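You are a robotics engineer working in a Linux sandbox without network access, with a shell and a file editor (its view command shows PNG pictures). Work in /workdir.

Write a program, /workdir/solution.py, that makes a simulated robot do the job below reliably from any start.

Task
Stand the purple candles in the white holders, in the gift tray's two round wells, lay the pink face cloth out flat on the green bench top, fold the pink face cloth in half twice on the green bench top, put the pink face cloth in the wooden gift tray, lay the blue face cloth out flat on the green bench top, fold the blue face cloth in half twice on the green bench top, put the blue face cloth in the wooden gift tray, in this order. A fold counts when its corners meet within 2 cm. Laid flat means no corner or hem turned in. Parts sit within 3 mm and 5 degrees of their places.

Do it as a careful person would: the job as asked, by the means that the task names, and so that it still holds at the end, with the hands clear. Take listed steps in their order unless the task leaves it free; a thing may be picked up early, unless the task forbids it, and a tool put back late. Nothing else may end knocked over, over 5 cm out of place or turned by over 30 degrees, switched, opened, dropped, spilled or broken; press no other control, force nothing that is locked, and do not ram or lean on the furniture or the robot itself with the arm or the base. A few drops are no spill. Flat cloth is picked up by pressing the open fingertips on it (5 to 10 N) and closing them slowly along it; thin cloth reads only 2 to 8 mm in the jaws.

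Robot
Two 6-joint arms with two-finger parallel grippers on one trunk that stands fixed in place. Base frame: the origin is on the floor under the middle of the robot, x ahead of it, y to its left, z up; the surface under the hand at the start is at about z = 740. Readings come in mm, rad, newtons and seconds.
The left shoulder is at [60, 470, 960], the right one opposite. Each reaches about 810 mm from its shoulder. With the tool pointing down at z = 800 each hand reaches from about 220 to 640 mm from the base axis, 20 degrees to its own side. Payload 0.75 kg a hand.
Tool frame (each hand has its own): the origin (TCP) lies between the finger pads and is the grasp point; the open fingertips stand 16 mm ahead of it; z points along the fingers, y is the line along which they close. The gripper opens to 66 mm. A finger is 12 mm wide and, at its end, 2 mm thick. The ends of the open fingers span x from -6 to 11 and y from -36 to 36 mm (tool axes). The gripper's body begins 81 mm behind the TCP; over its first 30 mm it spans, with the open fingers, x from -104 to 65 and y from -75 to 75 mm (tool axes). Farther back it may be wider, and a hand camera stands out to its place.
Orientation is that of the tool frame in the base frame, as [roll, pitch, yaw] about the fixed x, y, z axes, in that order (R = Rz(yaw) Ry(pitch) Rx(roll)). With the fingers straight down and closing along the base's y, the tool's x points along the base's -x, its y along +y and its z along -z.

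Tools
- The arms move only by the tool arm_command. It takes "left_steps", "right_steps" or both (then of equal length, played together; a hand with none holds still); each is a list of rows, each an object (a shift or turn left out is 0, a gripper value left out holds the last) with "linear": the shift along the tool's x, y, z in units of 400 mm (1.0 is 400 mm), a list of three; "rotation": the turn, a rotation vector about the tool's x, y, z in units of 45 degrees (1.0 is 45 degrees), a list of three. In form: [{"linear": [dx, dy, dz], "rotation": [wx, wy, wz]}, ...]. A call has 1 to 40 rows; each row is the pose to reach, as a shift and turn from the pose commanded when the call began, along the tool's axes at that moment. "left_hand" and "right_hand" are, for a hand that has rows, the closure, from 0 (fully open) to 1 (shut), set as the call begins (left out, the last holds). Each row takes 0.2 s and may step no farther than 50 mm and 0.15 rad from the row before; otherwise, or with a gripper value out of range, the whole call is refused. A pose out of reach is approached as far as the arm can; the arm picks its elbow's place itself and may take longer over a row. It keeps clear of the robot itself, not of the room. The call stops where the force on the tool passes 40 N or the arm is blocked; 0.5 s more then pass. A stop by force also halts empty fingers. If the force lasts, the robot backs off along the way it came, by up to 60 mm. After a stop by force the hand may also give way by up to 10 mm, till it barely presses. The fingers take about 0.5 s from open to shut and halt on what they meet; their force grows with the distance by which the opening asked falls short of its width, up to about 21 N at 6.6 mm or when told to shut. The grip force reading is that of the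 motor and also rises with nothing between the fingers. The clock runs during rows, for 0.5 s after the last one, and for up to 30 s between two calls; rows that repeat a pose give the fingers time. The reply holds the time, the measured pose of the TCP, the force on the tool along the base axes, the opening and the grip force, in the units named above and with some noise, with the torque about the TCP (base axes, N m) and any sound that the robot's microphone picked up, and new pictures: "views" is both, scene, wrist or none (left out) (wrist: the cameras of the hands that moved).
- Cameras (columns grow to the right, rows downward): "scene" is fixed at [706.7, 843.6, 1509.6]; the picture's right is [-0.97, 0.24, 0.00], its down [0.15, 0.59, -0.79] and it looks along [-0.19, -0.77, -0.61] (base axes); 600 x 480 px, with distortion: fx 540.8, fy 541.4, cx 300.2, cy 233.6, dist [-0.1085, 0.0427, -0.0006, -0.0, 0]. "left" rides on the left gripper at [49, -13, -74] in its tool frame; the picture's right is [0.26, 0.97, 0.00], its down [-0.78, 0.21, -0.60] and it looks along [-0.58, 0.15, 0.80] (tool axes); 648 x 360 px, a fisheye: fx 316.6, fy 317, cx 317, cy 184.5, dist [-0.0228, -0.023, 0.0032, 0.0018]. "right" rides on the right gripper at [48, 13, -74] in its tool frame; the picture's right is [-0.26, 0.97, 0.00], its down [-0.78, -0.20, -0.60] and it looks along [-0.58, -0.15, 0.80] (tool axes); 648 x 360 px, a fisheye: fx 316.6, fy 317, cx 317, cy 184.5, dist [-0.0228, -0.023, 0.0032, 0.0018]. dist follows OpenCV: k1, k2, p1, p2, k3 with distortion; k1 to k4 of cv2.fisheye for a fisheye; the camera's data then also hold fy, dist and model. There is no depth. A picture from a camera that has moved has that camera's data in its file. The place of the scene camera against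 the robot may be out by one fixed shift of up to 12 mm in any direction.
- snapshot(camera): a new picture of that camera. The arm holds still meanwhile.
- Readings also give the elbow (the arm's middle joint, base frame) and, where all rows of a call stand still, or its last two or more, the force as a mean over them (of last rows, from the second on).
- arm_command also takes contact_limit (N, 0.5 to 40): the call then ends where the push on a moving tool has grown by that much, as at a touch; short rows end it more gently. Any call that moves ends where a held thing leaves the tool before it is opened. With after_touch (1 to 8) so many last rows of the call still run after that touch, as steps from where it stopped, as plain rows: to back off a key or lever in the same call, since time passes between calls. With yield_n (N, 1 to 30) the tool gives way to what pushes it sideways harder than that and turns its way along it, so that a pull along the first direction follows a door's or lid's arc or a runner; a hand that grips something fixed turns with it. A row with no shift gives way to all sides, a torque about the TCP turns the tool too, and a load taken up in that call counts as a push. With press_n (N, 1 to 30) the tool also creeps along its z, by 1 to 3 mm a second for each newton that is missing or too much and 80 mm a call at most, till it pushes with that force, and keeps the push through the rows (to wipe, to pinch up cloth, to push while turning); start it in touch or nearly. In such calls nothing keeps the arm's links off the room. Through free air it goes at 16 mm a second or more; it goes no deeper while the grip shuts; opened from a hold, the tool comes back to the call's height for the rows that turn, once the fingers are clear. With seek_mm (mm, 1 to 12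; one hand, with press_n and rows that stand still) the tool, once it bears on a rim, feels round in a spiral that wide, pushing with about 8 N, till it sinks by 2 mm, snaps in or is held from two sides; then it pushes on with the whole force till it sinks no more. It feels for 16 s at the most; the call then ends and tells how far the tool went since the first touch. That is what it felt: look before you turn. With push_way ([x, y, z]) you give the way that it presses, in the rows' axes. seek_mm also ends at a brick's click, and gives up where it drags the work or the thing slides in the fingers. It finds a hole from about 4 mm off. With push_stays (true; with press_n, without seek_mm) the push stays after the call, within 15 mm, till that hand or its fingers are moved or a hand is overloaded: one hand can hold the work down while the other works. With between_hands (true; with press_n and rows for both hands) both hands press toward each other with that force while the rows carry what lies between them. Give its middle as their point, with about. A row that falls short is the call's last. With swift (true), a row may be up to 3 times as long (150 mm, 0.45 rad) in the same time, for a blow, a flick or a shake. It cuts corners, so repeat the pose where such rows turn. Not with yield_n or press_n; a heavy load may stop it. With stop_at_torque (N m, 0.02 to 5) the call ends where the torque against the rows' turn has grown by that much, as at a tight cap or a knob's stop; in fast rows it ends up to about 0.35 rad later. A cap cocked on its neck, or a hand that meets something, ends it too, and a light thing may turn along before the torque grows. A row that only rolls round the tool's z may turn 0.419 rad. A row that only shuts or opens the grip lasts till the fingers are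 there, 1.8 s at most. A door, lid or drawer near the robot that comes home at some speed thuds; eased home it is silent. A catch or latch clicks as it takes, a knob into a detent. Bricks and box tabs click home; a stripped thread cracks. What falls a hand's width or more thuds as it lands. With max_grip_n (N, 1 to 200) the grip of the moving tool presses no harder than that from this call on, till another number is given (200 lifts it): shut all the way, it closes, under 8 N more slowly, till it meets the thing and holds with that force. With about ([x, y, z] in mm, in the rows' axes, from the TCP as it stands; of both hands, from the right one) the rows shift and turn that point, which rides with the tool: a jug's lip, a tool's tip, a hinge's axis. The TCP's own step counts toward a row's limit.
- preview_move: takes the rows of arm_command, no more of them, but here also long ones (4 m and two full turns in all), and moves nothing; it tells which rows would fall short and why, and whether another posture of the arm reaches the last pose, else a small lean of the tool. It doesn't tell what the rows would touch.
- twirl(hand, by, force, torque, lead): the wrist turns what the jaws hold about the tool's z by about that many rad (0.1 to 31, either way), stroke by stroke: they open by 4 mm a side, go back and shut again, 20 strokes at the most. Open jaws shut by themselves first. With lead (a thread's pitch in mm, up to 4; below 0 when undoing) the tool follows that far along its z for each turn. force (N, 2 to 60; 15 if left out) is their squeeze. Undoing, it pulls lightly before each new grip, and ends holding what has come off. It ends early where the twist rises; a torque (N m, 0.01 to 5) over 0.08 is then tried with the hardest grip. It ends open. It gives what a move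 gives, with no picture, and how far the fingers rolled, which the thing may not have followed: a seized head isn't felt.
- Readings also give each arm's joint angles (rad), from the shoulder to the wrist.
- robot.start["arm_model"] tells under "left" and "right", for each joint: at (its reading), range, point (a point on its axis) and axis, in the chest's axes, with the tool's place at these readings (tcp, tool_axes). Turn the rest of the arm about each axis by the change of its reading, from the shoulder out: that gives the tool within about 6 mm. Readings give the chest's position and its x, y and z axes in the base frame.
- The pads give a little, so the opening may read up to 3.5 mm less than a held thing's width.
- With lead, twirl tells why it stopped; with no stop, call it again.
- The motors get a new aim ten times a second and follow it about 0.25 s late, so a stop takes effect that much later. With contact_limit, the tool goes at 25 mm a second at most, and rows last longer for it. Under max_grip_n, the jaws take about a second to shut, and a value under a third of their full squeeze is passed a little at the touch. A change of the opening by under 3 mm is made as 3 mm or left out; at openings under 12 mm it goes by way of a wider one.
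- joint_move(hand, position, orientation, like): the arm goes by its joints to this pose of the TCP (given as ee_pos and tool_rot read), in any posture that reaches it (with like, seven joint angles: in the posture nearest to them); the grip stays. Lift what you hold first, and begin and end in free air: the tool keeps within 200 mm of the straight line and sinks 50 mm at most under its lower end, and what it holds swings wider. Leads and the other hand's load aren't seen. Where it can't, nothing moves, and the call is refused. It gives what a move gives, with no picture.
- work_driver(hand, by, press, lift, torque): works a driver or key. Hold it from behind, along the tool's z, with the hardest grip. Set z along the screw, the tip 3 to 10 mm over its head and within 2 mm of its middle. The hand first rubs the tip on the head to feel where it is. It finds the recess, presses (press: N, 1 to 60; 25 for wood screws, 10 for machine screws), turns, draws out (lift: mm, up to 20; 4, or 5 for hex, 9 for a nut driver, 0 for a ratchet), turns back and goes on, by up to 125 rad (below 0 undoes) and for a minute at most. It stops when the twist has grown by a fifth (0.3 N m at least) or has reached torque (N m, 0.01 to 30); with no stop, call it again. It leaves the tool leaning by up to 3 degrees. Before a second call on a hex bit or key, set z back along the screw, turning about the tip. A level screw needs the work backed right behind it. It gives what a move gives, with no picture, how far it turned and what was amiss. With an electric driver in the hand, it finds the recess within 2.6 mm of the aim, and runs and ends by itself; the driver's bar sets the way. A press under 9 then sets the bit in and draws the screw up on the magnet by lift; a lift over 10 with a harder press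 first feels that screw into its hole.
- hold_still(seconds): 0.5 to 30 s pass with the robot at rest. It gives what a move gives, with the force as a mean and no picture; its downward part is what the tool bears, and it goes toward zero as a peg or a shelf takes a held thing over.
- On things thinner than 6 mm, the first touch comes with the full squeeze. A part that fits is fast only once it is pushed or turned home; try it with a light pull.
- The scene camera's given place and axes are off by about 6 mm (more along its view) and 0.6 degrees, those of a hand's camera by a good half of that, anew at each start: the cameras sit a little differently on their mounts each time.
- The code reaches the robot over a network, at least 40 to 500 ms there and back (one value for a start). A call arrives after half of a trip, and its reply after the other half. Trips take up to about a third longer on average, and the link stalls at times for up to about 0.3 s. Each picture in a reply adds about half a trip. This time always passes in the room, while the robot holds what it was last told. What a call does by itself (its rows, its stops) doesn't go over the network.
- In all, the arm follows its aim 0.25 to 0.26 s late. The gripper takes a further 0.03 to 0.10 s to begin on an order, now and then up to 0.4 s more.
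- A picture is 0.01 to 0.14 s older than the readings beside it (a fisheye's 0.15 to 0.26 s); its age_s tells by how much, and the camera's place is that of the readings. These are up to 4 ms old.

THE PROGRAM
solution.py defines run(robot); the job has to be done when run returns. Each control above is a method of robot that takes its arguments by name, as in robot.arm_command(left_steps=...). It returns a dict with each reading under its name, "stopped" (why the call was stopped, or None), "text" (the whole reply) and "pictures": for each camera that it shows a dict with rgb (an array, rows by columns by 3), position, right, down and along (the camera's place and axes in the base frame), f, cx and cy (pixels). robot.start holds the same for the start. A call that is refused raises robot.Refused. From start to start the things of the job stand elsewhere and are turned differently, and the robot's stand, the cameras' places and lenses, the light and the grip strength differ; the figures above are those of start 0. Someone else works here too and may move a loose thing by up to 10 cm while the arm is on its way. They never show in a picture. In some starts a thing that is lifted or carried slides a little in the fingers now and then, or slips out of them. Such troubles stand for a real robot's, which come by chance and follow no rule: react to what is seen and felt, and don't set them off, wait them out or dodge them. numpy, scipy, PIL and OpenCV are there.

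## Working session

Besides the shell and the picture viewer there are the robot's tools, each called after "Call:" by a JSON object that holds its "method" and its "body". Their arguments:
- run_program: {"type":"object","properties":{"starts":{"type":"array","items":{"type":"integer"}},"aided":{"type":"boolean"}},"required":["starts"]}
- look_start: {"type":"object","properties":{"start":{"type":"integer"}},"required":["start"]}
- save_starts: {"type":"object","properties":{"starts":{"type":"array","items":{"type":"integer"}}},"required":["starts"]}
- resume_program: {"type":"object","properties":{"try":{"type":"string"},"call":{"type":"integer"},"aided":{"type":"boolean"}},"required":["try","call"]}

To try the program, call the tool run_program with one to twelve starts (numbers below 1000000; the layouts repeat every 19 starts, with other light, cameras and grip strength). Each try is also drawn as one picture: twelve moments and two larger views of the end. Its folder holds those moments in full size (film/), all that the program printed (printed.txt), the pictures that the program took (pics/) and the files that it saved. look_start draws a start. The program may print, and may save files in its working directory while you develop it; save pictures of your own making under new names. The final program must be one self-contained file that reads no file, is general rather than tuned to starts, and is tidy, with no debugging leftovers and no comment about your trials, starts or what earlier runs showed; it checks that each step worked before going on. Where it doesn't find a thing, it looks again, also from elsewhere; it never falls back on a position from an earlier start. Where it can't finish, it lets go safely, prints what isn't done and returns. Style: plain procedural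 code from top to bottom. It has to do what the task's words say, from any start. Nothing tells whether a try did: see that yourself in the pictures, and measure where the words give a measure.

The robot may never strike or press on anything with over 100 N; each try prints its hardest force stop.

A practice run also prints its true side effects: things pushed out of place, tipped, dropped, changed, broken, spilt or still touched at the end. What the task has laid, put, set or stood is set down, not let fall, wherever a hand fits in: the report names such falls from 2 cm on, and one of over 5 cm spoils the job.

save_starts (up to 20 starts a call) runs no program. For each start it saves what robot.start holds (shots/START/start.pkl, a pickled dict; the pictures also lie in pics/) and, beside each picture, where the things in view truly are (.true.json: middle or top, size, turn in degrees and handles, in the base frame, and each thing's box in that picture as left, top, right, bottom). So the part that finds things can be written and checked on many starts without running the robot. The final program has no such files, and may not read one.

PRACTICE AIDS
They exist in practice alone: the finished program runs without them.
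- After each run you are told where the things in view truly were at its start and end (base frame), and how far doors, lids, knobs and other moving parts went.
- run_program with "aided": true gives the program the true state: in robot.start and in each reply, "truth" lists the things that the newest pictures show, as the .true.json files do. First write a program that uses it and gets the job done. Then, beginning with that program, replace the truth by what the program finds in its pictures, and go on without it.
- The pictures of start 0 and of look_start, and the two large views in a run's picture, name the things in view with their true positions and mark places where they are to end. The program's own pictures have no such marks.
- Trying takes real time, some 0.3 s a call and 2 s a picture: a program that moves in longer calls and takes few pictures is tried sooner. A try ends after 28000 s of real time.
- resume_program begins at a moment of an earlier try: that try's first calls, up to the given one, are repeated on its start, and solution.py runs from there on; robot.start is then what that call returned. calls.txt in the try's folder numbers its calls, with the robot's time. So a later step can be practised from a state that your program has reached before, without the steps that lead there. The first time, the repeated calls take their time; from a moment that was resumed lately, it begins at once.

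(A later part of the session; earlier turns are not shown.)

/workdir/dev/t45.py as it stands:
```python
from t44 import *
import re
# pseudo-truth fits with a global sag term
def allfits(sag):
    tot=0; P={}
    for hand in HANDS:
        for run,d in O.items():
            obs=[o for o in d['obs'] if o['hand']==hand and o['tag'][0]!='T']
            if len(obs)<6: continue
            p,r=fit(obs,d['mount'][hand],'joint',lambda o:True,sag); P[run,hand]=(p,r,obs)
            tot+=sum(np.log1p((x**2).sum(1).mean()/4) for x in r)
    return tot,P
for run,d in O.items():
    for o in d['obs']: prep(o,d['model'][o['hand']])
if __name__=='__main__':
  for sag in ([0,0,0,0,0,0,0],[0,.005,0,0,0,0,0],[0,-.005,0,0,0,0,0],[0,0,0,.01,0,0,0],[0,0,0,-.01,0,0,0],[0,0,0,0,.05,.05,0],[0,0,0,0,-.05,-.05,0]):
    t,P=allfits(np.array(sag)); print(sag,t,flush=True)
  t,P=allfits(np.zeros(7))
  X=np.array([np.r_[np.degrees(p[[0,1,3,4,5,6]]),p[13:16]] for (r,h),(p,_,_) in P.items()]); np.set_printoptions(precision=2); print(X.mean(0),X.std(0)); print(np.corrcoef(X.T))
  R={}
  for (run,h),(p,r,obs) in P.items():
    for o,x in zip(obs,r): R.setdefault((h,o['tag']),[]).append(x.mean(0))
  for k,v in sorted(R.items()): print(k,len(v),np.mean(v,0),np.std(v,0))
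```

```bash
cd /workdir; cat src/p4_seecloth.py src/p5_cloth.py
```

```text
# ---------------------------------------------------------------- seeing cloth

def cloth_colour(pic, name):
    """Where the picture has the cloth's colour, which fades toward white in bright light."""
    red, blue = pic['red'], pic['blue']
    faded = (red < -0.02) & (blue > 0.1) if name == 'blue' else (red > 0.03) & (blue > -0.04) & (blue < 0.14 + 0.3 * red)
    return (colour(pic, name) > 0) | (faded & (pic['log'].max(axis=2) > np.log(140.0)))


def cloth_plan(pic, name, points, foot=0.0):
    """For points of a plan: +1 under the cloth, -1 beside it and 0 where the picture doesn't tell."""
    other = (pic['greenness'] > 0.08) | (pic['log'].max(axis=2) > np.log(50.0))
    signs = np.where(cloth_colour(pic, name), 1.0, -1.0 * other) * ~covered_by(pic, filled_wells())
    plan = np.minimum(plan_view(pic, signs, points, foot), plan_view(pic, signs, points, foot + LAYER))
    low, high = world['bench']
    known = np.all((points > low - [60.0, -4.0]) & (points < high + [0.0, -4.0 if name == 'blue' else 60.0]), axis=-1)
    if pic['camera'] in HANDS:
        rays = (at_height(points, foot) - pic['position']) @ rig[pic['camera']]['axes']
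        known &= rays[..., 0] > -0.42 * rays[..., 2]   # farther on, the fingers are in the way
    return (plan * known).astype(np.float32)


def cloth_outline(pic, name, foot=0.0, region=None):
    """The cloth's outline on the bench, counterclockwise in steps of 2 mm; None if it doesn't show."""
    low, high = world['bench'] + [[-60.0], [60.0]] if region is None else region
    plan = cloth_plan(pic, name, grid(low, high, 1.5), foot)
    patch = biggest_patch(cv2.GaussianBlur(plan, (0, 0), 1.0) > 0.1)
    if patch.sum() < 1500:
        return None
    contours, _ = cv2.findContours(patch.astype(np.uint8), cv2.RETR_EXTERNAL, cv2.CHAIN_APPROX_NONE)
    points = low + 1.5 * max(contours, key=len)[:, 0, ::-1]
    points = sum(np.roll(points, k, axis=0) for k in (-1, 0, 1)) / 3
    way = np.r_[0.0, np.cumsum(length(np.diff(points, axis=0)))]
    return np.stack([np.interp(np.arange(0.0, way[-1], 2.0), way, values) for values in points.T], axis=1)


def area(outline):
    return cv2.contourArea(outline.astype(np.float32))


def side_of(direction, way):
    """An edge's direction and the direction into the cloth, for an edge that runs with (1) or against (-1) the outline."""
    return unit(direction), turned(unit(direction), way * np.pi / 2)


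def outline_corners(outline):
    """The outline's corners, each with its two sides and with how much it looks like a corner of the cloth (0 to 1)."""
    def chords(near, far):
        return [np.roll(outline, -way * far, axis=0) - np.roll(outline, -way * near, axis=0) for way in (1, -1)]

    def bends(near, far):
        after, before = chords(near, far)
        return wrap(bearing(after.T) - bearing(-before.T))

    bend, sharp, true_bend = bends(0, 10), bends(1, 6), bends(3, 16)
    corners = []
    for index in np.flatnonzero((bend == maximum_filter1d(bend, 21, mode='wrap')) & (bend > 0.55)):
        sides = [side_of(chord[index], way) for chord, way in zip(chords(3, 16), (1, -1))]
        rightness = np.interp(true_bend[index], [0.7, 1.15, 1.45, 1.8, 2.4], [0.05, 0.4, 1.0, 1.0, 0.6])
        sharpness = np.clip(sharp[index] / max(true_bend[index], 0.7) / 0.85, 0.3, 1.0)
        place = outline[index] - 3.0 * unit(sides[0][0] + sides[1][0])
        corners.append({'index': index, 'place': place, 'sides': sides, 'inset': 17.0, 'merit': rightness * sharpness})
    return corners


def straight_run(outline, index, way):
    """The points of the outline from one of them on, as far as they keep close to a straight line."""
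    points = outline[(index + way * np.arange(min(150, len(outline) // 2))) % len(outline)] - outline[index]
    count = 2
    while count < len(points) and np.abs(points[:count] @ turned(unit(points[count]), np.pi / 2)).max() < 9.0:
        count += 1
    return outline[index] + points[:count]


def rectangle(outline, forward=(1.0, 0.0)):
    """The outline as a rectangle: its middle, its axis nearest to forward, its sides along and across that, and its misfit."""
    angle = np.radians(cv2.minAreaRect(outline.astype(np.float32))[2])
    axis = max((heading(angle + k * np.pi / 2) for k in range(4)), key=lambda direction: direction @ forward)
    axes = np.array([axis, turned(axis, np.pi / 2)])
    local = outline @ axes.T
    low, high = np.percentile(local, [8, 92], axis=0)
    beyond = np.maximum(low - local, local - high).max(axis=1)
    gaps = [length(local - corner).min() for corner in itertools.product(*zip(low, high))]
    return {'middle': (low + high) / 2 @ axes, 'axes': axes, 'sides': high - low,
            'misfit': max(np.abs(beyond).max(), max(gaps))}


def corner_of(shape, far, left, inset):
    """A rectangle's corner (far and left are 1 or -1), held across the side that runs to the left or the right."""
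    forward, sideways = -far * shape['axes'][0], -left * shape['axes'][1]
    place = shape['middle'] + shape['sides'] / 2 * [far, left] @ shape['axes']
    return {'place': place, 'sides': [(sideways, forward), (forward, sideways)], 'inset': inset}


def edge_hold(place, side):
    return {'place': place, 'sides': [side, (-side[0], side[1])], 'inset': 0.0}


def other_side(hold):
    return {**hold, 'sides': hold['sides'][::-1]}


def sight_hold(pic, name, hold, search, swing=0.45):
    """Put a corner or a point of an edge where the picture shows it; False if there is none near."""
    is_corner, arm = hold['inset'] > 0.0, 28 if pic['camera'] in HANDS else 50
    offsets = grid([-search - arm] * 2, [search + arm + 1] * 2, 1.0)
    plan = cloth_plan(pic, name, hold['place'] + offsets)
    known, window, total = (plan != 0).astype(np.float32), grid((-arm, -arm), (arm + 1, arm + 1), 1.0), 0.0
    for along, inward in hold['sides']:
        responses = []
        for angle in np.linspace(-swing, swing, 9):
            u, v = window @ turned(along, angle), window @ turned(inward, angle)
            strips = [((u > 0) & (u < arm) & (np.abs(v) < 5.0)) * np.clip(sign * v, 0.0, 1.0) for sign in (1, -1)]
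            inner, outer = (strip / strip.sum() for strip in strips)
            in_view = np.minimum(cv2.filter2D(known, -1, inner), cv2.filter2D(known, -1, outer))
            contrast = np.minimum(cv2.filter2D(plan, -1, inner - outer) / 2, in_view)
            responses.append(contrast / np.maximum(in_view, 0.6) - 0.1 * abs(angle))
        total = total + np.max(responses, axis=0) / 2
    astray = length(offsets) > search if is_corner else np.abs(offsets @ hold['sides'][0][0]) > 1.0
    scores = (total - 0.15 * (length(offsets) / search) ** 2 - 9.0 * astray).ravel()
    best = scores.argmax()
    dbg('quiet sight', pic['camera'], hold['place'], offsets.reshape(-1, 2)[best], float(total.ravel()[best]))
    if total.ravel()[best] < 0.5:
        return False
    hold['place'] = hold['place'] + offsets.reshape(-1, 2)[best]
    return True


# ---------------------------------------------------------------- taking hold of cloth

def hull_of(pose):
    return pose[:3] + HULL @ tool_axes(pose).T


def can_take(hand, pose):
    """Whether the hand reaches a pose, clear of its stand, the tray, the candles and what stands beside the bench."""
    points = hull_of(pose)
    local = to_tray(points)
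    least = np.select([points[:, 0] < STAND_FRONT + 16.0, length(local[:, None, :2] - WELLS).min(axis=1) < 50.0,
                       np.all(np.abs(local[:, :2]) < TRAY_HALF + 12.0, axis=1),
                       np.abs(points[:, 1] - world['bench'][:, 1].mean()) > np.ptp(world['bench'][:, 1]) / 2 + 45.0],
                      [135.0, 88.0, TRAY_HEIGHT + 8.0, 80.0], 15.0)
    return np.all(local[:, 2] > least) and abs(pose[3] - arm_bearing(hand, pose)) < 2.6 and in_reach(hand, pose)


def clears_arm(pose, other, other_pose):
    """Whether a hand in this pose keeps away from the other arm."""
    arm = rig[other]['shoulder'] + np.linspace(0.0, 0.85, 12)[:, None] * wrist_offset(other, other_pose[:3], tool_axes(other_pose))
    return length(hull_of(pose)[:, None, :2] - arm[:, :2]).min() > 110.0


def holding(hands):
    return all(0.4 < rig[hand]['width'] < 22.0 for hand in hands)


def carry(stations, **options):
    """Take cloth through stations, each a pose by hand; None if it slipped or the hands were held up."""
    reply = move({hand: [station[hand] for station in stations] for hand in stations[0]}, **options)
    arrived = all(length(rig[hand]['pose'][:3] - pose[:3]) < 45.0 for hand, pose in stations[-1].items())
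    if not (arrived and holding(stations[0])): dbg('CARRY FAILED', arrived, [rig[h]['width'] for h in stations[0]])
    return reply if arrived and holding(stations[0]) else None


def pressing(hands, force):
    way = np.mean([rig[hand]['sent_axes'].T @ -UP for hand in hands], axis=0)
    return {'press_n': force, 'push_way': way.tolist()}


def correct_height(hand, error):
    rig[hand]['shift'] = rig[hand]['shift'] - UP * np.clip(error, -5.0, 5.0)
    update_pose(hand)


def let_go_of_cloth(hands, opening=40.0):
    stay(hands, 2, grip=opening)
    move({hand: [raised(hand, 60.0)] for hand in hands})


def look_at_holds(name, holds, poses, look):
    """Bring the hands, turned as in poses, over their holds and correct these; gives the hands that don't see theirs."""
    back, past, search = look
    paths = {}
    for hand, pose in poses.items():
        view = backed(shifted(pose, at_height(holds[hand]['place'] + past * heading(pose[3]), 0.0) - tip_of(pose)), back)
        view = reaching(hand, tip_of(view), view[3], view[4:])
        paths[hand] = [raised(hand, 130.0), shifted(view, UP * 25.0), view] if look == FAR_LOOK else [view]
    reply = move(paths, speed=200.0 if look == FAR_LOOK else 140.0, grip=30.0, rest=2, views='wrist')
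    return [hand for hand in holds if not sight_hold(picture(hand, reply), name, holds[hand], search)]


def pinch_ways(hand, hold, swings, wanted_lean):
    """The cost, the lean and the pose of each way in which a hand can pinch a hold across its first side."""
    (along, inward), ways = hold['sides'][0], []
    tip = at_height(hold['place'] + hold['inset'] * along + 8.0 * inward, 0.0)
    for swing, lean in itertools.product(swings, np.arange(-0.6, 0.86, 0.06)):
        pose = rolled_pose(hand, tip, bearing(along) + swing, lean, 0.08 * inward)
        if in_reach(hand, backed(pose, 100.0)) and can_take(hand, shifted(pose, UP * -4.0)):
            ways.append((abs(np.sin(swing)) + abs(lean - wanted_lean), lean, pose))
    return ways


def hand_extent(lean):
    """How far a hand stands out from its fingertips in the direction in which it faces."""
    return max(104.0 * np.cos(lean) - 100.0 * np.sin(lean), 50.0 - 216.0 * np.sin(lean))


def pinch_poses(holds):
    """The best poses for one hand or for both to pinch their holds, or None."""
    if len(holds) == 1:
        (hand, hold), = holds.items()
        ways = [way for choice in (hold, other_side(hold))
                for way in pinch_ways(hand, choice, (0.0, 0.5, -0.5, np.pi, np.pi + 0.5, np.pi - 0.5), 0.0)]
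        return {hand: min(ways, key=lambda way: way[0])[2]} if ways else None
    spacing = length(holds['left']['place'] - holds['right']['place']) - sum(hold['inset'] for hold in holds.values())
    ways = itertools.product(*(pinch_ways(hand, holds[hand], (0.0, 0.25, -0.25, 0.5, -0.5), 0.24) for hand in HANDS))
    for left, right in sorted(ways, key=lambda pair: pair[0][0] + pair[1][0]):
        if (hand_extent(left[1]) + hand_extent(right[1]) + 20.0 < spacing
                and clears_arm(left[2], 'right', right[2]) and clears_arm(right[2], 'left', left[2])):
            return {'left': left[2], 'right': right[2]}
    return None


def touch_down(poses, opening, force):
    """Press the open fingertips on the bench or the cloth; gives the height of each hand's lower fingertip."""
    hands = list(poses)
    move({hand: [raised(hand, 32.0)] + [shifted(pose, UP * height) for height in (28.0, 11.0, 0.0)]
          for hand, pose in poses.items()}, speed=[120.0, 140.0, 100.0, 40.0], grip=opening)
    stay(hands, 6, **pressing(hands, force))
    return {hand: tip_of(rig[hand]['pose'])[2] - abs(rig[hand]['axes'][2, 1]) * opening / 2 - TABLE for hand in hands}


def pinch(poses):
    """Pinch up cloth; gives the hands that come away empty."""
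    hands, heights = list(poses), touch_down(poses, 40.0, 6.5)
    stay(hands, 4, grip=0.0, **pressing(hands, 6.5))
    for hand in hands: dbg('pinched', hand, poses[hand], 'z %.1f' % heights[hand], tip_of(rig[hand]['pose']) - tip_of(poses[hand]), 'B', 'W', rig[hand]['width'])
    empty = [hand for hand in hands if not holding([hand])]
    for hand in hands:
        if 0.4 < rig[hand]['width'] < THIN:
            correct_height(hand, 0.6 * (heights[hand] - 2.0))
    if empty:
        let_go_of_cloth(hands)
    return empty


def take_holds(name, holds, doubts):
    """Close in on holds by the hands' cameras and pinch them; False, with the places noted as doubtful, if that fails."""
    places, poses = {hand: hold['place'] for hand, hold in holds.items()}, pinch_poses(holds)
    for look in (FAR_LOOK, NEAR_LOOK):
        unseen = look_at_holds(name, holds, poses, look)
        poses = pinch_poses(holds)
        if unseen or poses is None:
            dbg('NOT SIGHTED' if poses else 'NO POSES')
            doubts += [(places[hand], 0.3 if unseen or len(holds) == 1 else 0.55) for hand in unseen or holds]
            return False
    empty = pinch(poses)
    doubts += [(places[hand], 0.6) for hand in empty]
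    return not empty


def scoop(hand, name, corner, lean, steps):
    """Grip all layers of a folded cloth's side edge by a near corner; False if the hand comes away empty.

    Each step tells how far the lower finger has slid under the edge, and how far inward and above it the upper one is.
    """
    inward, forward = corner['sides'][0]
    view = {hand: rolled_pose(hand, at_height(corner['place'], 0.0), bearing(forward), lean, 0.45 * inward)}
    if any(look_at_holds(name, {hand: corner}, view, look) for look in (FAR_LOOK, NEAR_LOOK)):
        return False
    edge = edge_hold(corner['place'] + corner['inset'] * forward, (forward, inward))

    def jaws(under, gap, rise, lift=0.0):
        tip = at_height(edge['place'] + (under + gap / 2) * inward, lift + rise / 2)
        return rolled_pose(hand, tip, bearing(forward), lean, np.arctan2(rise, gap) * inward), np.hypot(gap, rise)

    if look_at_holds(name, {hand: edge}, {hand: jaws(*steps[0])[0]}, NEAR_LOOK):
        return False
    pose, opening = jaws(*steps[0])
    lowest = touch_down({hand: pose}, opening, V['force'])[hand]
    correct_height(hand, lowest)
    for step in steps[1:]:
        pose, opening = jaws(*step)
        go(hand, pose, speed=25.0, grip=opening, rest=1, **pressing([hand], V['force']))
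    stay([hand], 4 if V['grip'] > 100 else 6, grip=0.0, max_grip_n=V['grip'], **pressing([hand], V['force']))
    dbg('scooped', hand, 'z %.1f depth %.1f' % (lowest, (tip_of(rig[hand]['pose'])[:2] - edge['place']) @ inward), 'W', rig[hand]['width'], 'lean %.2f' % lean)
< truncated lines 286-305 >
...speed=200.0):
        carry([{hand: pose} for pose in drawn], speed=170.0)
    let_go_of_cloth([hand], 50.0)
    return [(rig[hand]['pose'][:2], 0.65 if thin else 0.45)]


def facing_pair(middle, height, spacing):
    """Poses of both hands that hold a hem across the robot's front."""
    lean = next(lean for lean in np.arange(0.25 if height > 100.0 else 0.15, 1.5, 0.05) if 2 * hand_extent(lean) + 20.0 < spacing)
    return {hand: reaching(hand, at_height(middle + [0.0, SIDE[hand] * spacing / 2], height),
                           -SIDE[hand] * np.pi / 2, np.array([0.0, -SIDE[hand] * lean])) for hand in HANDS}


def lay_down(holds):
    """Let the cloth hang between both hands and lay it down toward the robot; gives the doubts about the places let go."""
    full, corners = CLOTH - 35.0, [SIDE[hand] for hand in HANDS if holds[hand]['inset'] > 0.0]
    gap, near = length(tip_of(rig['left']['pose']) - tip_of(rig['right']['pose'])), 304.0
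    trust = {hand: 0.6 if rig[hand]['width'] < THIN else 0.35 for hand in HANDS}
    spacing = min(full, gap + (15.0 if len(corners) == 2 else 3.0))
    across = work_line() + sum(corners) * (full - spacing) / 2
    across = next((y for y in across + np.arange(0.0, 150.0, 10.0)
                   if can_take('right', facing_pair(np.array([near, y]), 6.0, spacing)['right'])), across + 150.0)
    top = 280.0 if len(corners) == 2 else 340.0
    start, hung = {hand: raised(hand, 50.0) for hand in HANDS}, facing_pair(np.array([470.0, across]), top, spacing)
    stations = [start]
    for share in (0.25, 0.5, 0.75):
        poses = {hand: start[hand] + share * (hung[hand] - start[hand]) for hand in HANDS}
        line = tip_of(poses['left']) - tip_of(poses['right'])
        stations.append({hand: shifted(poses[hand], SIDE[hand] * unit(line) * (gap - length(line)) / 2) for hand in HANDS})
    way = [facing_pair(np.array([x, across]), height, spacing)
           for x, height in ((610.0, top), (470.0, 160.0), (near + 37.0, 40.0), (near, 6.0))]
    if not (carry(stations + [hung], speed=170.0) and carry(way[:1], rest=1) and carry(way[1:], speed=150.0)):
        return free_hands()
    let_go_of_cloth(HANDS)
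    return [(rig[hand]['pose'][:2], trust[hand]) for hand in HANDS]


def free_hands():
    """After a move that went wrong: lay down what still hangs from a hand, and open both."""
    high = [hand for hand in HANDS if holding([hand]) and tip_of(rig[hand]['pose'])[2] > TABLE + 45.0]
    shut = [hand for hand in HANDS if rig[hand]['width'] < 22.0 and hand not in high[:1]]
    if shut:
        let_go_of_cloth(shut)
    if not high:
        return []
    park([hand for hand in HANDS if hand != high[0]])
    return drag_out(high[0])


def hem_holds(outline, corners):
    """Pairs of holds along a stretch of the outline that begins at a corner, each with its merit."""
    pairs = []
    for first, second in itertools.permutations(corners, 2):
        line = second['place'] - first['place']
        facing = min(first['sides'][0][0] @ unit(line), -second['sides'][1][0] @ unit(line))
        if 0.75 * CLOTH < length(line) < CLOTH + 18.0 and facing > 0.8:
            pairs.append((1.5 * first['merit'] * second['merit'] * facing, first, other_side(second)))
    for corner, way in itertools.product(corners, (1, -1)):
        run = straight_run(outline, corner['index'], way)
        span = min(length(run[-1] - corner['place']) - 18.0, CLOTH - 20.0)
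        if span > 135.0:
            index = np.abs(length(run - corner['place']) - span).argmin()
            point = edge_hold(run[index], side_of(run[index - 20] - run[index], -way))
            pairs.append((0.9 * corner['merit'] * span / CLOTH, corner if way == 1 else other_side(corner), point))
    return pairs


def spread_out(name, outline, both_hands, doubts):
    """One move toward a flat cloth: lay it down by a hem if both hands can take one, else draw it out by a corner."""
    corners = outline_corners(outline)
    for corner in corners:
        corner['merit'] *= np.prod([trust for place, trust in doubts if length(corner['place'] - place) < 38.0])
        corner['merit'] *= 1.0 if on_bench(corner['place'], -20.0) else 0.3
    options = [(merit, dict(zip(HANDS, holds))) for merit, *pair in hem_holds(outline, corners) if both_hands
               for holds in (pair, pair[::-1]) if merit > 0.33
               and unit(holds[0]['place'] - holds[1]['place'])[1] > -0.35]
    options.sort(key=lambda option: -option[0] - 0.01 * unit(option[1]['left']['place'] - option[1]['right']['place'])[1])
    toward_camera = unit(world['eye'][:2] - outline.mean(axis=0))
    corners.sort(key=lambda corner: -corner['merit'] * (1.0 + 0.3 * unit(corner['place'] - outline.mean(axis=0)) @ toward_camera))
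    options += [(corner['merit'], {hand: corner}) for hand in HANDS for corner in corners]
    for merit, holds in options:
        if pinch_poses(holds):
            dbg('PLAN', '%.2f' % merit, {h: (x['place'], x['inset']) for h, x in holds.items()})
            if take_holds(name, holds, doubts):
                doubts[:] = lay_down(holds) if len(holds) == 2 else drag_out(*holds)
            return len(holds)
    raise GiveUp('the %s face cloth is out of reach' % name)


def make_room(name, pic):
    """Draw a cloth that waits its turn out of the place where the other one is spread; False if there is no need."""
    outline = cloth_outline(pic, name)
    if outline is None:
        return False
    inside = np.minimum(575.0 - outline[:, 0], work_line() + CLOTH / 2 + 30.0 - outline[:, 1])
    index = inside.argmax()
    holds = {'left': edge_hold(outline[index], side_of(outline[(index + 6) % len(outline)] - outline[index - 6], 1))}
    if inside[index] < 0.0 or not pinch_poses(holds):
        return False
    dbg('MAKE ROOM', outline[index], inside[index])
    if take_holds(name, holds, []):
        goal = np.array([640.0, world['bench'][1, 1] - 90.0])
        carry([{'left': pose} for pose in (raised('left', 120.0), *(reaching('left', at_height(goal, height), 0.0) for height in (120.0, 35.0)))])
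        let_go_of_cloth(['left'])
    return True


# ---------------------------------------------------------------- folding and packing

def far_corners(shape):
    return {hand: corner_of(shape, 1, SIDE[hand], 17.0) for hand in HANDS}


def fold_once(name, shape):
    """Bring the far corners onto the near ones with both hands; False if that went wrong.

    Drawing the cloth taut first tells how much of it went into the fingers. The upper half is laid a little to the
    right, as the second fold takes up more of the lower half.
    """
    holds, (forward, left) = far_corners(shape), shape['axes']
    if not take_holds(name, holds, []):
        return False
    tell(name, 'pinched')
    goals = {hand: corner_of(shape, -1, SIDE[hand], hold['inset']) for hand, hold in holds.items()}
    taut = {hand: reaching(hand, at_height(tip_of(rig[hand]['pose'])[:2] + 18.0 * forward, 9.0), rig[hand]['pose'][3],
                           rig[hand]['pose'][4:]) for hand in HANDS}
    if carry([taut], speed=60.0) is None:
        return False
    starts = {hand: rig[hand]['pose'] for hand in HANDS}
    tell(name, 'taut'); dbg('taut tips', [tip_of(p) for p in starts.values()], 'insets', [round(g['inset']) for g in goals.values()])
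    for hand, goal in goals.items():
        goal['place'] += holds[hand]['place'] - far_corners(shape)[hand]['place'] + 38.0 * forward

    def station(share, height, twist=0.0, aside=0.0):
        poses = {}
        for hand, goal in goals.items():
            start, tip, along = starts[hand], tip_of(starts[hand])[:2], goal['sides'][0][0]
            gathered = np.clip(CLOTH - (tip - goal['place']) @ forward, 8.0, 42.0)
            end = goal['place'] + (goal['inset'] + V['slack'] * (aside > 0)) * along + (gathered - 1.5 + 3.5 * SIDE[hand]) * forward - aside * left
            yaw = start[3] + min(1.0, 2 * share) * wrap(bearing(along) - start[3])
            poses[hand] = reaching(hand, at_height(tip * (1 - share) + end * share, height), yaw - SIDE[hand] * twist,
                                   start[4:] * (1 - share) + (0.1 + V['slack'] / 80) * heading(yaw) * share)
        return poses

    arc = [(0.06, 38.0), (0.25, 82.0), (0.5, 98.0, 0.1), (0.7, 86.0, 0.25), (0.83, 62.0, 0.35)]
    reply = carry([station(*step) for step in arc], speed=120.0, rest=2, views='wrist')
    if reply is None:
        return False
    for hand, goal in goals.items():
        sight_hold(picture(hand, reply), name, goal, 26, 0.2)
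    tell(name, 'arc'); dbg('goals', [g['place'] for g in goals.values()], 'gathered', [round(CLOTH - (tip_of(starts[h])[:2] - g['place']) @ forward) for h, g in goals.items()])
    if carry([station(0.96, 28.0, 0.0, 6.0), station(1.0, 13.0, 0.0, 6.0)], speed=60.0, rest=1) is None:
        return False
    tell(name, 'down')
    let_go_of_cloth(HANDS, 30.0)
    return True


def fold_again(name, shape):
    """Draw the strip to the left and turn its left half over like a page; False if that went wrong."""
    hand, lean, held = 'left', 0.15, corner_of(shape, -1, 1, 38.0)
    V['force'] = 5.5; V['grip'] = 200.0
    if not scoop(hand, name, held, lean, [(-9.0, 45.0, 6.5)]):
        return False
    tip, span, inset = tip_of(rig[hand]['pose'])[:2], CLOTH - 33.0, held['inset']

    def page(place, height, roll, axis, twist=0.0):
        yaw = bearing(axis) - np.pi / 2 - twist
        return {hand: rolled_pose(hand, at_height(place, height), yaw, lean - 0.5 * twist, roll * axis)}

    nearest = next(y for y in np.arange(0.0, 400.0, 5.0)
                   if in_reach(hand, page([tip[0], y], 25.0, 0.5, np.array([0.0, 1.0]))[hand]))
    start, axis = np.array([tip[0], max(nearest + span - 15.0, world['tray'][1] + 215.0 + span, tip[1] + 25.0)]), heading(np.pi / 2 - 0.07)
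    reply = carry([{hand: shifted(rig[hand]['pose'], UP * 14.0)}, page(start, 20.0, -0.45, axis)], speed=120.0, rest=1, views='scene')
    if reply is None:
        return False
    start, forward = tip_of(rig[hand]['pose'])[:2], turned(axis, -np.pi / 2)
    corner = {'place': start - span * axis - inset * forward, 'sides': [(forward, axis), (axis, forward)], 'inset': inset}
    seen = sight_hold(picture('scene', reply), name, corner, 35, 0.2)
    tell(name, 'dragged')
    dbg('tail', corner['place'], seen, 'W', rig[hand]['width'], 'tip', tip_of(rig[hand]['pose']))

    def station(share, height, roll, twist=0.0):
        line = start - corner['place']
        axis = turned(unit(line), np.arcsin(inset / length(line)))
        end = corner['place'] + inset * turned(axis, -np.pi / 2) + 30.0 * axis
        return page(start + share * (end - start), height, roll, axis, twist)

    arc = [(0.06, 42.0, -0.3), (0.25, 78.0, -0.1), (0.5, 92.0, 0.2, 0.1), (0.66, 84.0, 0.35, 0.2), (0.8, 66.0, 0.4, 0.3)]
    reply = carry([station(*step) for step in arc], speed=120.0, rest=2, views='wrist')
    if reply is None:
        return False
    seen = sight_hold(picture(hand, reply), name, corner, 22, 0.2)
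    if carry([station(0.94, 46.0, 0.45), station(1.0, 36.0, 0.45)], speed=60.0, rest=1) is None:
        return False
    dbg('fold 2 at', tip_of(rig[hand]['pose']), 'W', rig[hand]['width'], 'edge', corner['place'], seen)
    stay([hand], 2, grip=58.0)
    go(hand, station(1.08, 60.0, 0.4)[hand], station(1.1, 90.0, 0.3)[hand], speed=80.0)
    return True


def put_in_tray(name, shape, trial=False):
    """Carry the folded cloth by its open edge and lay it in the tray; False if it didn't get there."""
    hand, corner, (forward, inward) = 'right', corner_of(shape, -1, -1, 42.0), shape['axes']
    steps, hang, k = SCOOPS[V['s3']], V['hang'], V['down']
    last = -76.0 + steps[0][0] + steps[0][1]
    way = [(last + 100.0 * k, 165.0, hang), (last + 95.0 * k, 117.0, hang), (last + 50.0 * k, 72.0, (hang + 0.6) / 2), (last + 16.0 * k, 38.0, 0.6), (last, 22.0, 0.6)]
    rise = [(12.0 * V['up'], 22.0, 0.75), (50.0 * V['up'], 68.0, (hang + 0.7) / 2), (95.0 * V['up'], 117.0, hang), (95.0 * V['up'], 165.0, hang)]
    yaw = 0.0 if trial else world['tray'][2]

    def station(across, height, roll, lean):
        tip = from_tray([SPOTS[name] - shape['sides'][0] / 2 + corner['inset'], across, height])
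        if trial:
            tip = np.array([335.0, max(5.0, world['tray'][1] + 205.0) + 66.0 + across, TABLE + height - 5.0])
        return rolled_pose(hand, tip, yaw, lean, roll * heading(yaw + np.pi / 2))

    def lifted(inside, height, roll, lean):
        tip = at_height(corner['place'] + corner['inset'] * forward + inside * inward, height)
        return rolled_pose(hand, tip, bearing(forward), lean, roll * inward)

    def reaches(lean):
        poses = [lifted(30.0, 10.0, 0.37, lean)] + [lifted(45.0 + d, h, r, lean) for d, h, r in rise] + [station(*step, lean) for step in way]
        return all(in_reach(hand, pose) for pose in poses)

    lean = next(filter(reaches, np.arange(-0.2, 0.7, 0.05)), 0.7)
    V['force'] = 6.0; V['grip'] = V['grip3']
    if not scoop(hand, name, corner, lean, steps):
        return False
    tell(name, 'scooped')
    inside = (tip_of(rig[hand]['pose'])[:2] - corner['place']) @ inward
    up = [{hand: lifted(inside + d, h, r, lean)} for d, h, r in rise]
    if not carry(up[:2], speed=80.0, rest=2, views='wrist'):
        return False
    dbg('lifted W', rig[hand]['width']); tell(name, 'lifted')
    if not carry(up[2:] + [{hand: station(*way[0], lean)}], speed=120.0, rest=2):
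        return False
    if not carry([{hand: station(*step, lean)} for step in way[1:]], speed=80.0, rest=1, views='wrist'):
        return False
    tell(name, 'laid')
    stay([hand], 2, grip=34.0, max_grip_n=200.0)
    go(hand, station(last - 22.0, 48.0, 0.55, lean), station(last - 38.0, 100.0, 0.4, lean), speed=80.0)
    return not trial


def take_out(name, shape):
    """Pinch the uppermost corner of a cloth in the tray and draw the cloth out on the bench again."""
    kind = int(RNG[0].integers(3))
    tip = at_height(corner_of(shape, -1, -1, 0.0)['place'] + np.array([(30.0, 42.0), (20.0, 30.0), (60.0, 60.0)][kind]) @ shape['axes'], 18.0)
    touch_down({'right': reaching('right', tip, world['tray'][2] + (np.pi / 2 if kind == 1 else 0.0))}, 62.0, 7.0)
    stay(['right'], 7, grip=0.0, max_grip_n=7.0, **pressing(['right'], 7.0))
    stay(['right'], 2, grip=0.0, max_grip_n=200.0)
    dbg('take out', kind, 'W', rig['right']['width'])
    return drag_out('right') if holding(['right']) else free_hands()


def has_shape(shape, folds):
    """Whether the outline is that of a cloth that lies flat (0 folds) or is neatly folded once or twice."""
    wanted = np.array([[CLOTH, CLOTH], [CLOTH / 2 + 3.0, CLOTH + 4.0], [CLOTH / 2 + 6.0, CLOTH / 2 + 5.0]])[folds]
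    return np.abs(shape['sides'] - wanted).max() < 16.0 and shape['misfit'] < (17.0, 19.0, 24.0)[folds]
```

```bash
cd /workdir; cat dev/x4.py; cat build.sh; cat dev/wrap.py; cat dev/t46.py; cat dev/off.py
```

```text
V = dict(slack=0.0, grip=200.0)
RNG = [None]
SCOOPS = {'D': [(-9.0, 49.0, 24.0), (12.0, 28.0, 23.0), (25.0, 15.0, 16.0)],
          'K': [(-8.0, 60.0, 23.0), (17.0, 35.0, 21.0), (30.0, 22.0, 13.0, 6.0), (41.0, 11.0, 6.6, 10.0)],
          'E': [(-8.0, 60.0, 23.0), (14.0, 38.0, 23.0), (32.0, 20.0, 19.0)]}


def pick_variants():
    r = RNG[0]
    V.update(s3=str(r.choice(list('DKE'))), hang=0.7, up=float(r.choice([0.1, 0.65])),
             down=float(r.choice([0.8, 1.0, 1.25])), grip3=float(r.choice([200.0, 9.0])))


def check_views(name, shape, folds, hand='right'):
    f, l = shape['axes']; corner = corner_of(shape, -1, -1, 20.0)
    def view(nadir, yaw, height):
        d = heading(yaw); e = turned(d, np.pi / 2)
        return reaching(hand, at_height(corner['place'] + np.array(nadir) @ shape['axes'] + 45.0 * d - 13.0 * e, height), yaw)
    yaw = bearing(f)
    reply = go(hand, raised(hand, 110.0), view((-45.0, -20.0), yaw + 0.6, 110.0), grip=OPEN, rest=2, views='wrist'); tell(name, 'checka')
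    sight_hold(picture(hand, reply), name, corner, 25, 0.2)
    go(hand, view((-42.0, -36.0), yaw + np.pi / 4, 80.0), speed=100.0, rest=2, views='wrist'); tell(name, 'checkb')
    dbg('corner', corner['place'], yaw)
    if folds == 3:
        go(hand, view((-85.0, -30.0), yaw + 0.3, 88.0 if name == 'blue' else 45.0), speed=100.0, rest=2, views='wrist'); tell(name, 'checkc')
        go(hand, raised(hand, 110.0))


def pack_cloth(name, until):
    for _ in range(4):
        try:
            return pack_cloth_(name, until)
        except Exception:
            dbg('EXC', _tb.format_exc())


def pack_cloth_(name, until):
    folds, doubts, stale, widest, rooms, trials = 0, [], 0, 0.0, 0, 0
    while _CLK[0] < until:
        doubts += free_hands()
        pic = picture('scene', park(views='scene'))
        c = tell(name, 'folds %d' % folds)
        if name == 'pink' and folds == 0 and rooms < 3 and make_room('blue', pic):
            rooms += 1
            continue
        outline = cloth_outline(pic, name)
        if outline is None:
            continue
        if np.all(np.abs(to_tray(at_height(outline.mean(axis=0), 0.0))[:2]) < TRAY_HALF):
            shape = rectangle(cloth_outline(pic, name, 18.0, world['tray'][:2] + np.array([[-220.0, -130.0], [220.0, 130.0]])), heading(world['tray'][2]))
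            dbg('in tray', shape['sides'], 'misfit %.0f' % shape['misfit'], to_tray(at_height(shape['middle'], 0.0))[:2] - [SPOTS[name], 0.0])
            if folds == 3:
                check_views(name, shape, 3)
                return
            doubts, folds = take_out(name, shape), 0
            continue
        shape = rectangle(outline)
        dbg('SHAPE', folds, shape['sides'], 'misfit %.0f area %.2f' % (shape['misfit'], area(outline) / CLOTH ** 2), shape['middle'])
        if folds == 3 or (folds == 2 and length(c[:, None, :2] - c[:, :2]).max() > 50.0) or (folds < 2 and not has_shape(shape, folds)):
            folds = 0
        if folds == 2:
            find_tray(pic)
            if trials in (0, 2):
                check_views(name, shape, 2)
            pick_variants(); dbg('SCOOPV', V)
            trials += 1
            folds += put_in_tray(name, shape, trials < 4 and _CLK[0] < until - 80 and length(c[:, None, :2] - c[:, :2]).max() < 30.0)
        elif folds == 1:
            folds += fold_again(name, shape)
        elif has_shape(shape, 0) and shape['axes'][0, 0] > 0.96 and pinch_poses(far_corners(shape)):
            V['slack'] = float(RNG[0].choice([5.0, 10.0, 15.0])); dbg('VARIANTS', V)
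            folds += fold_once(name, shape)
            stale, widest, doubts, trials = 0, 0.0, [], 0
        else:
            stale = 0 if area(outline) > 1.03 * widest else stale + 1
            widest = max(widest, area(outline))
            if spread_out(name, outline, stale < 2, doubts) == 1:
                stale, widest = 0, 0.0


def run(robot):
    set_up(robot)
    RNG[0] = np.random.default_rng(int(abs(rig['left']['read_at'][0] * 1000 + rig['right']['read_at'][1] * 77)))
    survey()
    stand_candles()
    dbg('CANDLES DONE')
    try:
        for name in ('pink', 'blue'):
            pack_cloth(name, 1050.0)
            dbg('PACKED', name)
    except GiveUp as problem:
        dbg('GAVE UP', problem)
    free_hands()
    park()


#!/bin/bash
# usage: build.sh experiment.py [run call]   (dev build with logging)
cd /workdir; cat src/p*.py $1 dev/wrap.py > solution.py
if [ -n "$2" ]; then python3 - "$2" "$3" >> solution.py <<'PY'
import sys, json, pickle
run, n = 'runs/' + sys.argv[1], int(sys.argv[2])
L = [json.loads(l) for l in open(run + '/log.jsonl')]
e = [x for x in L[:n + 1] if 'rig' in x][-1]
s = int(run.split('start')[1].split('_')[0])
model = e['rig']['left'].get('model') and {h: e['rig'][h]['model'] for h in ('left', 'right')} or pickle.load(open(f'shots/{s % 19}/start.pkl', 'rb'))['arm_model']
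print('STATE = ' + repr({'rig': e['rig'], 'world': e['world'], 'model': model}))
PY
fi
python3 -m py_compile solution.py && date


# ======== development only ========
import json as _json, time as _time, traceback as _tb, pickle as _pk
_N = [0]; _T0 = [0]; TRUTH = {}; _CLK = [0]
np.set_printoptions(precision=1, suppress=True, linewidth=200)


def dbg(*a):
    txt = ' '.join(('%.2f' % x) if isinstance(x, float) else str(x) for x in a)
    with open('dbg.txt', 'a') as f:
        f.write('[%d %.0fs] %s\n' % (_N[0] - 1, _CLK[0], txt))


def dump(name, **k):
    with open('d%03d_%s.pkl' % (_N[0] - 1, name), 'wb') as f:
        _pk.dump(k, f)


def _plain(v):
    if isinstance(v, dict): return {k: _plain(x) for k, x in v.items() if k not in ('robot', 'model_')}
    if isinstance(v, (list, tuple)): return [_plain(x) for x in v]
    return v.tolist() if hasattr(v, 'tolist') else v


def _log(name, kw, r):
    e = {k: v for k, v in r.items() if k not in ('pictures', 'text', 'arm_model')}
    e['call'] = name; e['real'] = _time.time() - _T0[0]
    e['kw'] = {k: (len(v) if k.endswith('steps') else v) for k, v in kw.items()}
    e['last'] = {k: v[-1] for k, v in kw.items() if k.endswith('steps')}
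    e['pics'] = {c: {k: v for k, v in p.items() if k != 'rgb'} for c, p in (r.get('pictures') or {}).items()}
    if e['pics']:
        e['rig'] = rig; e['world'] = {k: v for k, v in world.items() if k != 'heaps'}
    for c, p in (r.get('pictures') or {}).items():
        cv2.imwrite('n%03d_%s.png' % (_N[0], c), np.ascontiguousarray(p['rgb'][:, :, ::-1]))
    for t in r.get('truth') or []:
        if 'cloth' in t['name']: TRUTH[t['name'].split()[0]] = t
    with open('log.jsonl', 'a') as f:
        f.write(_json.dumps(_plain(e)) + '\n')
    _N[0] += 1; _CLK[0] = r.get('clock', _CLK[0])
    if r.get('stopped'): dbg('STOPPED', r['stopped'][:110])
    for k in r:
        if 'out of reach' in k: dbg('SHORT', k[:6], r[k])
    if 'sound' in r.get('text', ''): dbg('SOUND', [l for l in r['text'].split('\n') if 'sound' in l])


class _Proxy:
    def __init__(self, robot):
        self._r = robot; self.start = robot.start; self.Refused = robot.Refused
        _T0[0] = _time.time(); _log('start', {}, robot.start)

    def __getattr__(self, name):
        def call(**kw):
            r = getattr(self._r, name)(**kw)
            _log(name, kw, r)
            return r
        return call


def _arr(v):
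    if isinstance(v, dict): return {k: (x if k == 'model' else _arr(x)) for k, x in v.items()}
    if isinstance(v, list):
        try: return np.array(v, float) if v and v[0] is not None and not isinstance(v[0], str) else v
        except Exception: return v
    return v


def resume(robot):
    rig.clear(); world.clear()
    rig.update(_arr(STATE['rig'])); world.update(_arr(STATE['world'])); rig['robot'] = robot
    for h in HANDS:
        rig[h]['model'] = STATE['model'][h]; rig[h]['lead'] = np.zeros(7)
    take_readings(robot.hold_still(seconds=0.5))
    for h in HANDS: rig[h]['sent_axes'] = rig[h]['read_axes']


def tell(name='pink', tag=''):
    if name not in TRUTH: return
    t = TRUTH[name]; c = np.array(t['own_corners'])
    dbg('TRUTH', tag, name, ' '.join('%d,%d,%d' % (p[0], p[1], p[2] - 740) for p in c), 'sides', length((c - np.roll(c, -1, 0))[:, :2]).round().astype(int).tolist(),
        'spread %d' % length(c[:, None, :2] - c[:, :2]).max(), 'open', t.get('lies_open'), 'top %d' % (t.get('top_z', 740) - 740))
    return c


_run = run


def run(robot):
    try:
        _run(_Proxy(robot))
    except Exception:
        dbg(_tb.format_exc()); print(_tb.format_exc()[-700:])
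    print('real %.0f s' % (_time.time() - _T0[0]))
from t45 import *
np.set_printoptions(precision=1, suppress=True, linewidth=220)
if not os.path.exists('acts.pkl'):
    t,P=allfits(np.zeros(7)); A={}
    for (run,hand),(p,r,obs) in P.items():
        L=load('../runs/'+run); D=open('../runs/'+run+'/dbg.txt').read().split('\n'); acts=[]
        for o in O[run]['obs']:
            key={'F1n':'] pinched','F1g':'TRUTH down','F2n':'] scooped','F2g':'fold 2 at','Tn':'] scooped'}.get(o['tag'])
            if o['hand']!=hand or not key: continue
            ns=[int(l[1:].split()[0]) for l in D if key in l and o['n']<int(l[1:].split()[0])<o['n']+9]
            if not ns: continue
            e=L[ns[0]]; a=dict(o,q=np.array(e[hand+'_joint angles']),at=np.array(e[hand+'_ee_pos']),R=Rotation.from_euler('xyz',e[hand+'_tool_rot']).as_matrix()); prep(a,O[run]['model'][hand]); acts.append((o,a))
        A[run,hand]=(p,acts)
    pickle.dump(A,open('acts.pkl','wb'))
A=pickle.load(open('acts.pkl','rb'))
def rel(o,a,err,mount):
    s,r=err(o); Rr=turn(r); C=o['at']+s+Rr@(o['C']-o['at'])+Rr@o['R']@mount
    c=o['cam']; u=(o['px'][0]-[c['cx'],c['cy']])/c['f']; th=length(u); ray=Rr@(np.r_[unit(u)*np.sin(th*(1+.023*th**2)),np.cos(th*(1+.023*th**2))]@o['A'])
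    P=C+ray*(743-C[2])/ray[2]; s,r=err(a); tip=a['at']+s+turn(r)@a['R']@FINGERTIP
    return np.r_[P[:2]-tip[:2],tip[2]]
def jerr(d,sh): return lambda o:((o['J']@d)[:3]+sh,(o['J']@d)[3:])
def score(name,get):
    R={}
    for (run,hand),(p,acts) in A.items():
        m=O[run]['mount'][hand]
        for o,a in acts: R.setdefault((o['tag'],hand[0]),[]).append(rel(o,a,get(run,hand),m)-rel(o,a,jerr(p[:7],p[13:]),m+p[7:10]))
    print('%-22s'%name,' '.join('%s%s%s'%(k[0],k[1],np.sqrt(np.mean(np.square(v),0))) for k,v in sorted(R.items())))
def joint_fit(run,sd,ref,s,use=lambda o:True):
    d=O[run]; obs=[o for o in d['obs'] if o['tag']=='tray' and use(o)]
    Jr={h:np.vstack([np.cross(ax,pts[-1]-pts[:-1]).T]) for h in HANDS for pts,ax,_ in [fk(d['model'][h],np.array(ref)*[SIDE[h],1,1,1,1,1,1])]}
    sig=np.r_[sd,[0.004]*3,[1.]*3,sd,[0.004]*3,[1.]*3,10,10,0.015]
    def f(x):
        out=[x/sig]; t=x[-3:]
        for k,h in enumerate(HANDS):
            p=x[16*k:16*k+16]; out.append((Jr[h]@p[:7]+p[7:10])/s)
            for o in obs:
                if o['hand']==h:
                    m=o['J']@p[:7]; c=o['P'].mean(0); oo=dict(o,P=(o['P']-c)@turn(UP*t[2]).T+c+[t[0],t[1],0])
                    out.append(resid(oo,m[:3]+p[7:10],m[3:],d['mount'][h]+p[13:16],p[10:13]).ravel()/(1.0*np.sqrt(len(o['P'])/8)))
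        return np.concatenate(out)
    x=least_squares(f,np.zeros(35),x_scale=sig).x
    return {h:jerr(x[16*k:16*k+7],x[16*k+7:16*k+10]) for k,h in enumerate(HANDS)}
if __name__=='__main__':
    score('none',lambda run,hand:lambda o:(np.zeros(3),np.zeros(3)))
    score('current',lambda run,hand:lambda o,f=[x for x in O[run]['obs'] if x['hand']==hand and x['tag']!='tray'][0]:(f['shift'],o['plane']@f['tilt']))
    for name,sd,ref,s in (('loose',[.04]*7+[3,3,3],[0.3,0.25,0,1.9,0,1,0],100),('tight',[.016,.008,.001,.01,.05,.03,.05,5,3,1.5],[0.3,0.25,0,1.9,0,1,0],100),
        ('tight ref 2',[.016,.008,.001,.01,.05,.03,.05,5,3,1.5],[0.3,0.25,0,1.9,0,1,0],2),('tight ref 1',[.016,.008,.001,.01,.05,.03,.05,5,3,1.5],[0.3,0.25,0,1.9,0,1,0],1),
        ('tight refb 2',[.016,.008,.001,.01,.05,.03,.05,5,3,1.5],[0.3,-0.2,0,1.9,0,1.4,0],2),('tight refc 2',[.016,.008,.001,.01,.05,.03,.05,5,3,1.5],[0.3,0.25,0,1.45,0,1.45,0],2)):
        C={run:joint_fit(run,np.array(sd,float),ref,s) for run in O}; score(name,lambda run,hand:C[run][hand])
"""offline helpers: load the program's parts with a fake robot"""
import os, sys, json, pickle, glob, numpy as np, cv2
np.set_printoptions(precision=2, suppress=True, linewidth=160)
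NS = {}
VERBOSE = [False]
def dbg(*a, **k):
    if VERBOSE[0]: print(*a)
NS['V']={'pinch':'B'}; NS['dbg'] = dbg; NS['dump'] = lambda *a, **k: None
for f in sorted(glob.glob('/workdir/src/p*.py')):
    exec(compile(open(f).read(), f, 'exec'), NS)
globals().update({k: v for k, v in NS.items() if not k.startswith('__')})
class Fake:
    def __init__(s, start): s.start = start
    def hold_still(s, seconds): return s.start
def start_of(s):
    return pickle.load(open(f'/workdir/shots/{s if os.path.exists(f"/workdir/shots/{s}") else s % 19}/start.pkl', 'rb'))
def truth_of(s):
    T = {}
    for c in ('scene', 'left', 'right'):
        for t in json.load(open(f'/workdir/shots/{s if os.path.exists(f"/workdir/shots/{s}") else s % 19}/pics/000_{c}.true.json'))['things']:
            t.pop('box', None)
            if t not in T.setdefault(t['name'], []): T[t['name']].append(t)
    return T
def load(run):
    return [json.loads(l) for l in open(f'{run}/log.jsonl')]
def reply_of(run, L, n):
    r = dict(L[n]); r['pictures'] = {}
    for cam, d in r['pics'].items():
        c = {k: (np.array(v) if isinstance(v, list) else v) for k, v in d.items()}
        c['rgb'] = cv2.imread(f'{run}/n{n:03d}_{cam}.png')[:, :, ::-1].copy()
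        r['pictures'][cam] = c
    return r
def draw(pic, pts, col=(0, 0, 255), im=None, k=1):
    im = cv2.resize(pic['rgb'][:, :, ::-1].copy(), None, fx=k, fy=k, interpolation=cv2.INTER_CUBIC) if im is None else im
    for p in project(pic, np.asarray(pts).reshape(-1, 3)):
        cv2.circle(im, (int(round((p[0] + .5) * k - .5)), int(round((p[1] + .5) * k - .5))), 1, col, -1)
    return im
def tile(ims, cols, out='/workdir/view/a.png'):
    h, w = max(i.shape[0] for i in ims), max(i.shape[1] for i in ims)
    ims = [np.pad(i, ((0, h - i.shape[0]), (0, w - i.shape[1]), (0, 0))) for i in ims]
    while len(ims) % cols: ims.append(ims[0] * 0)
    cv2.imwrite(out, np.vstack([np.hstack(ims[k:k + cols]) for k in range(0, len(ims), cols)]))
```

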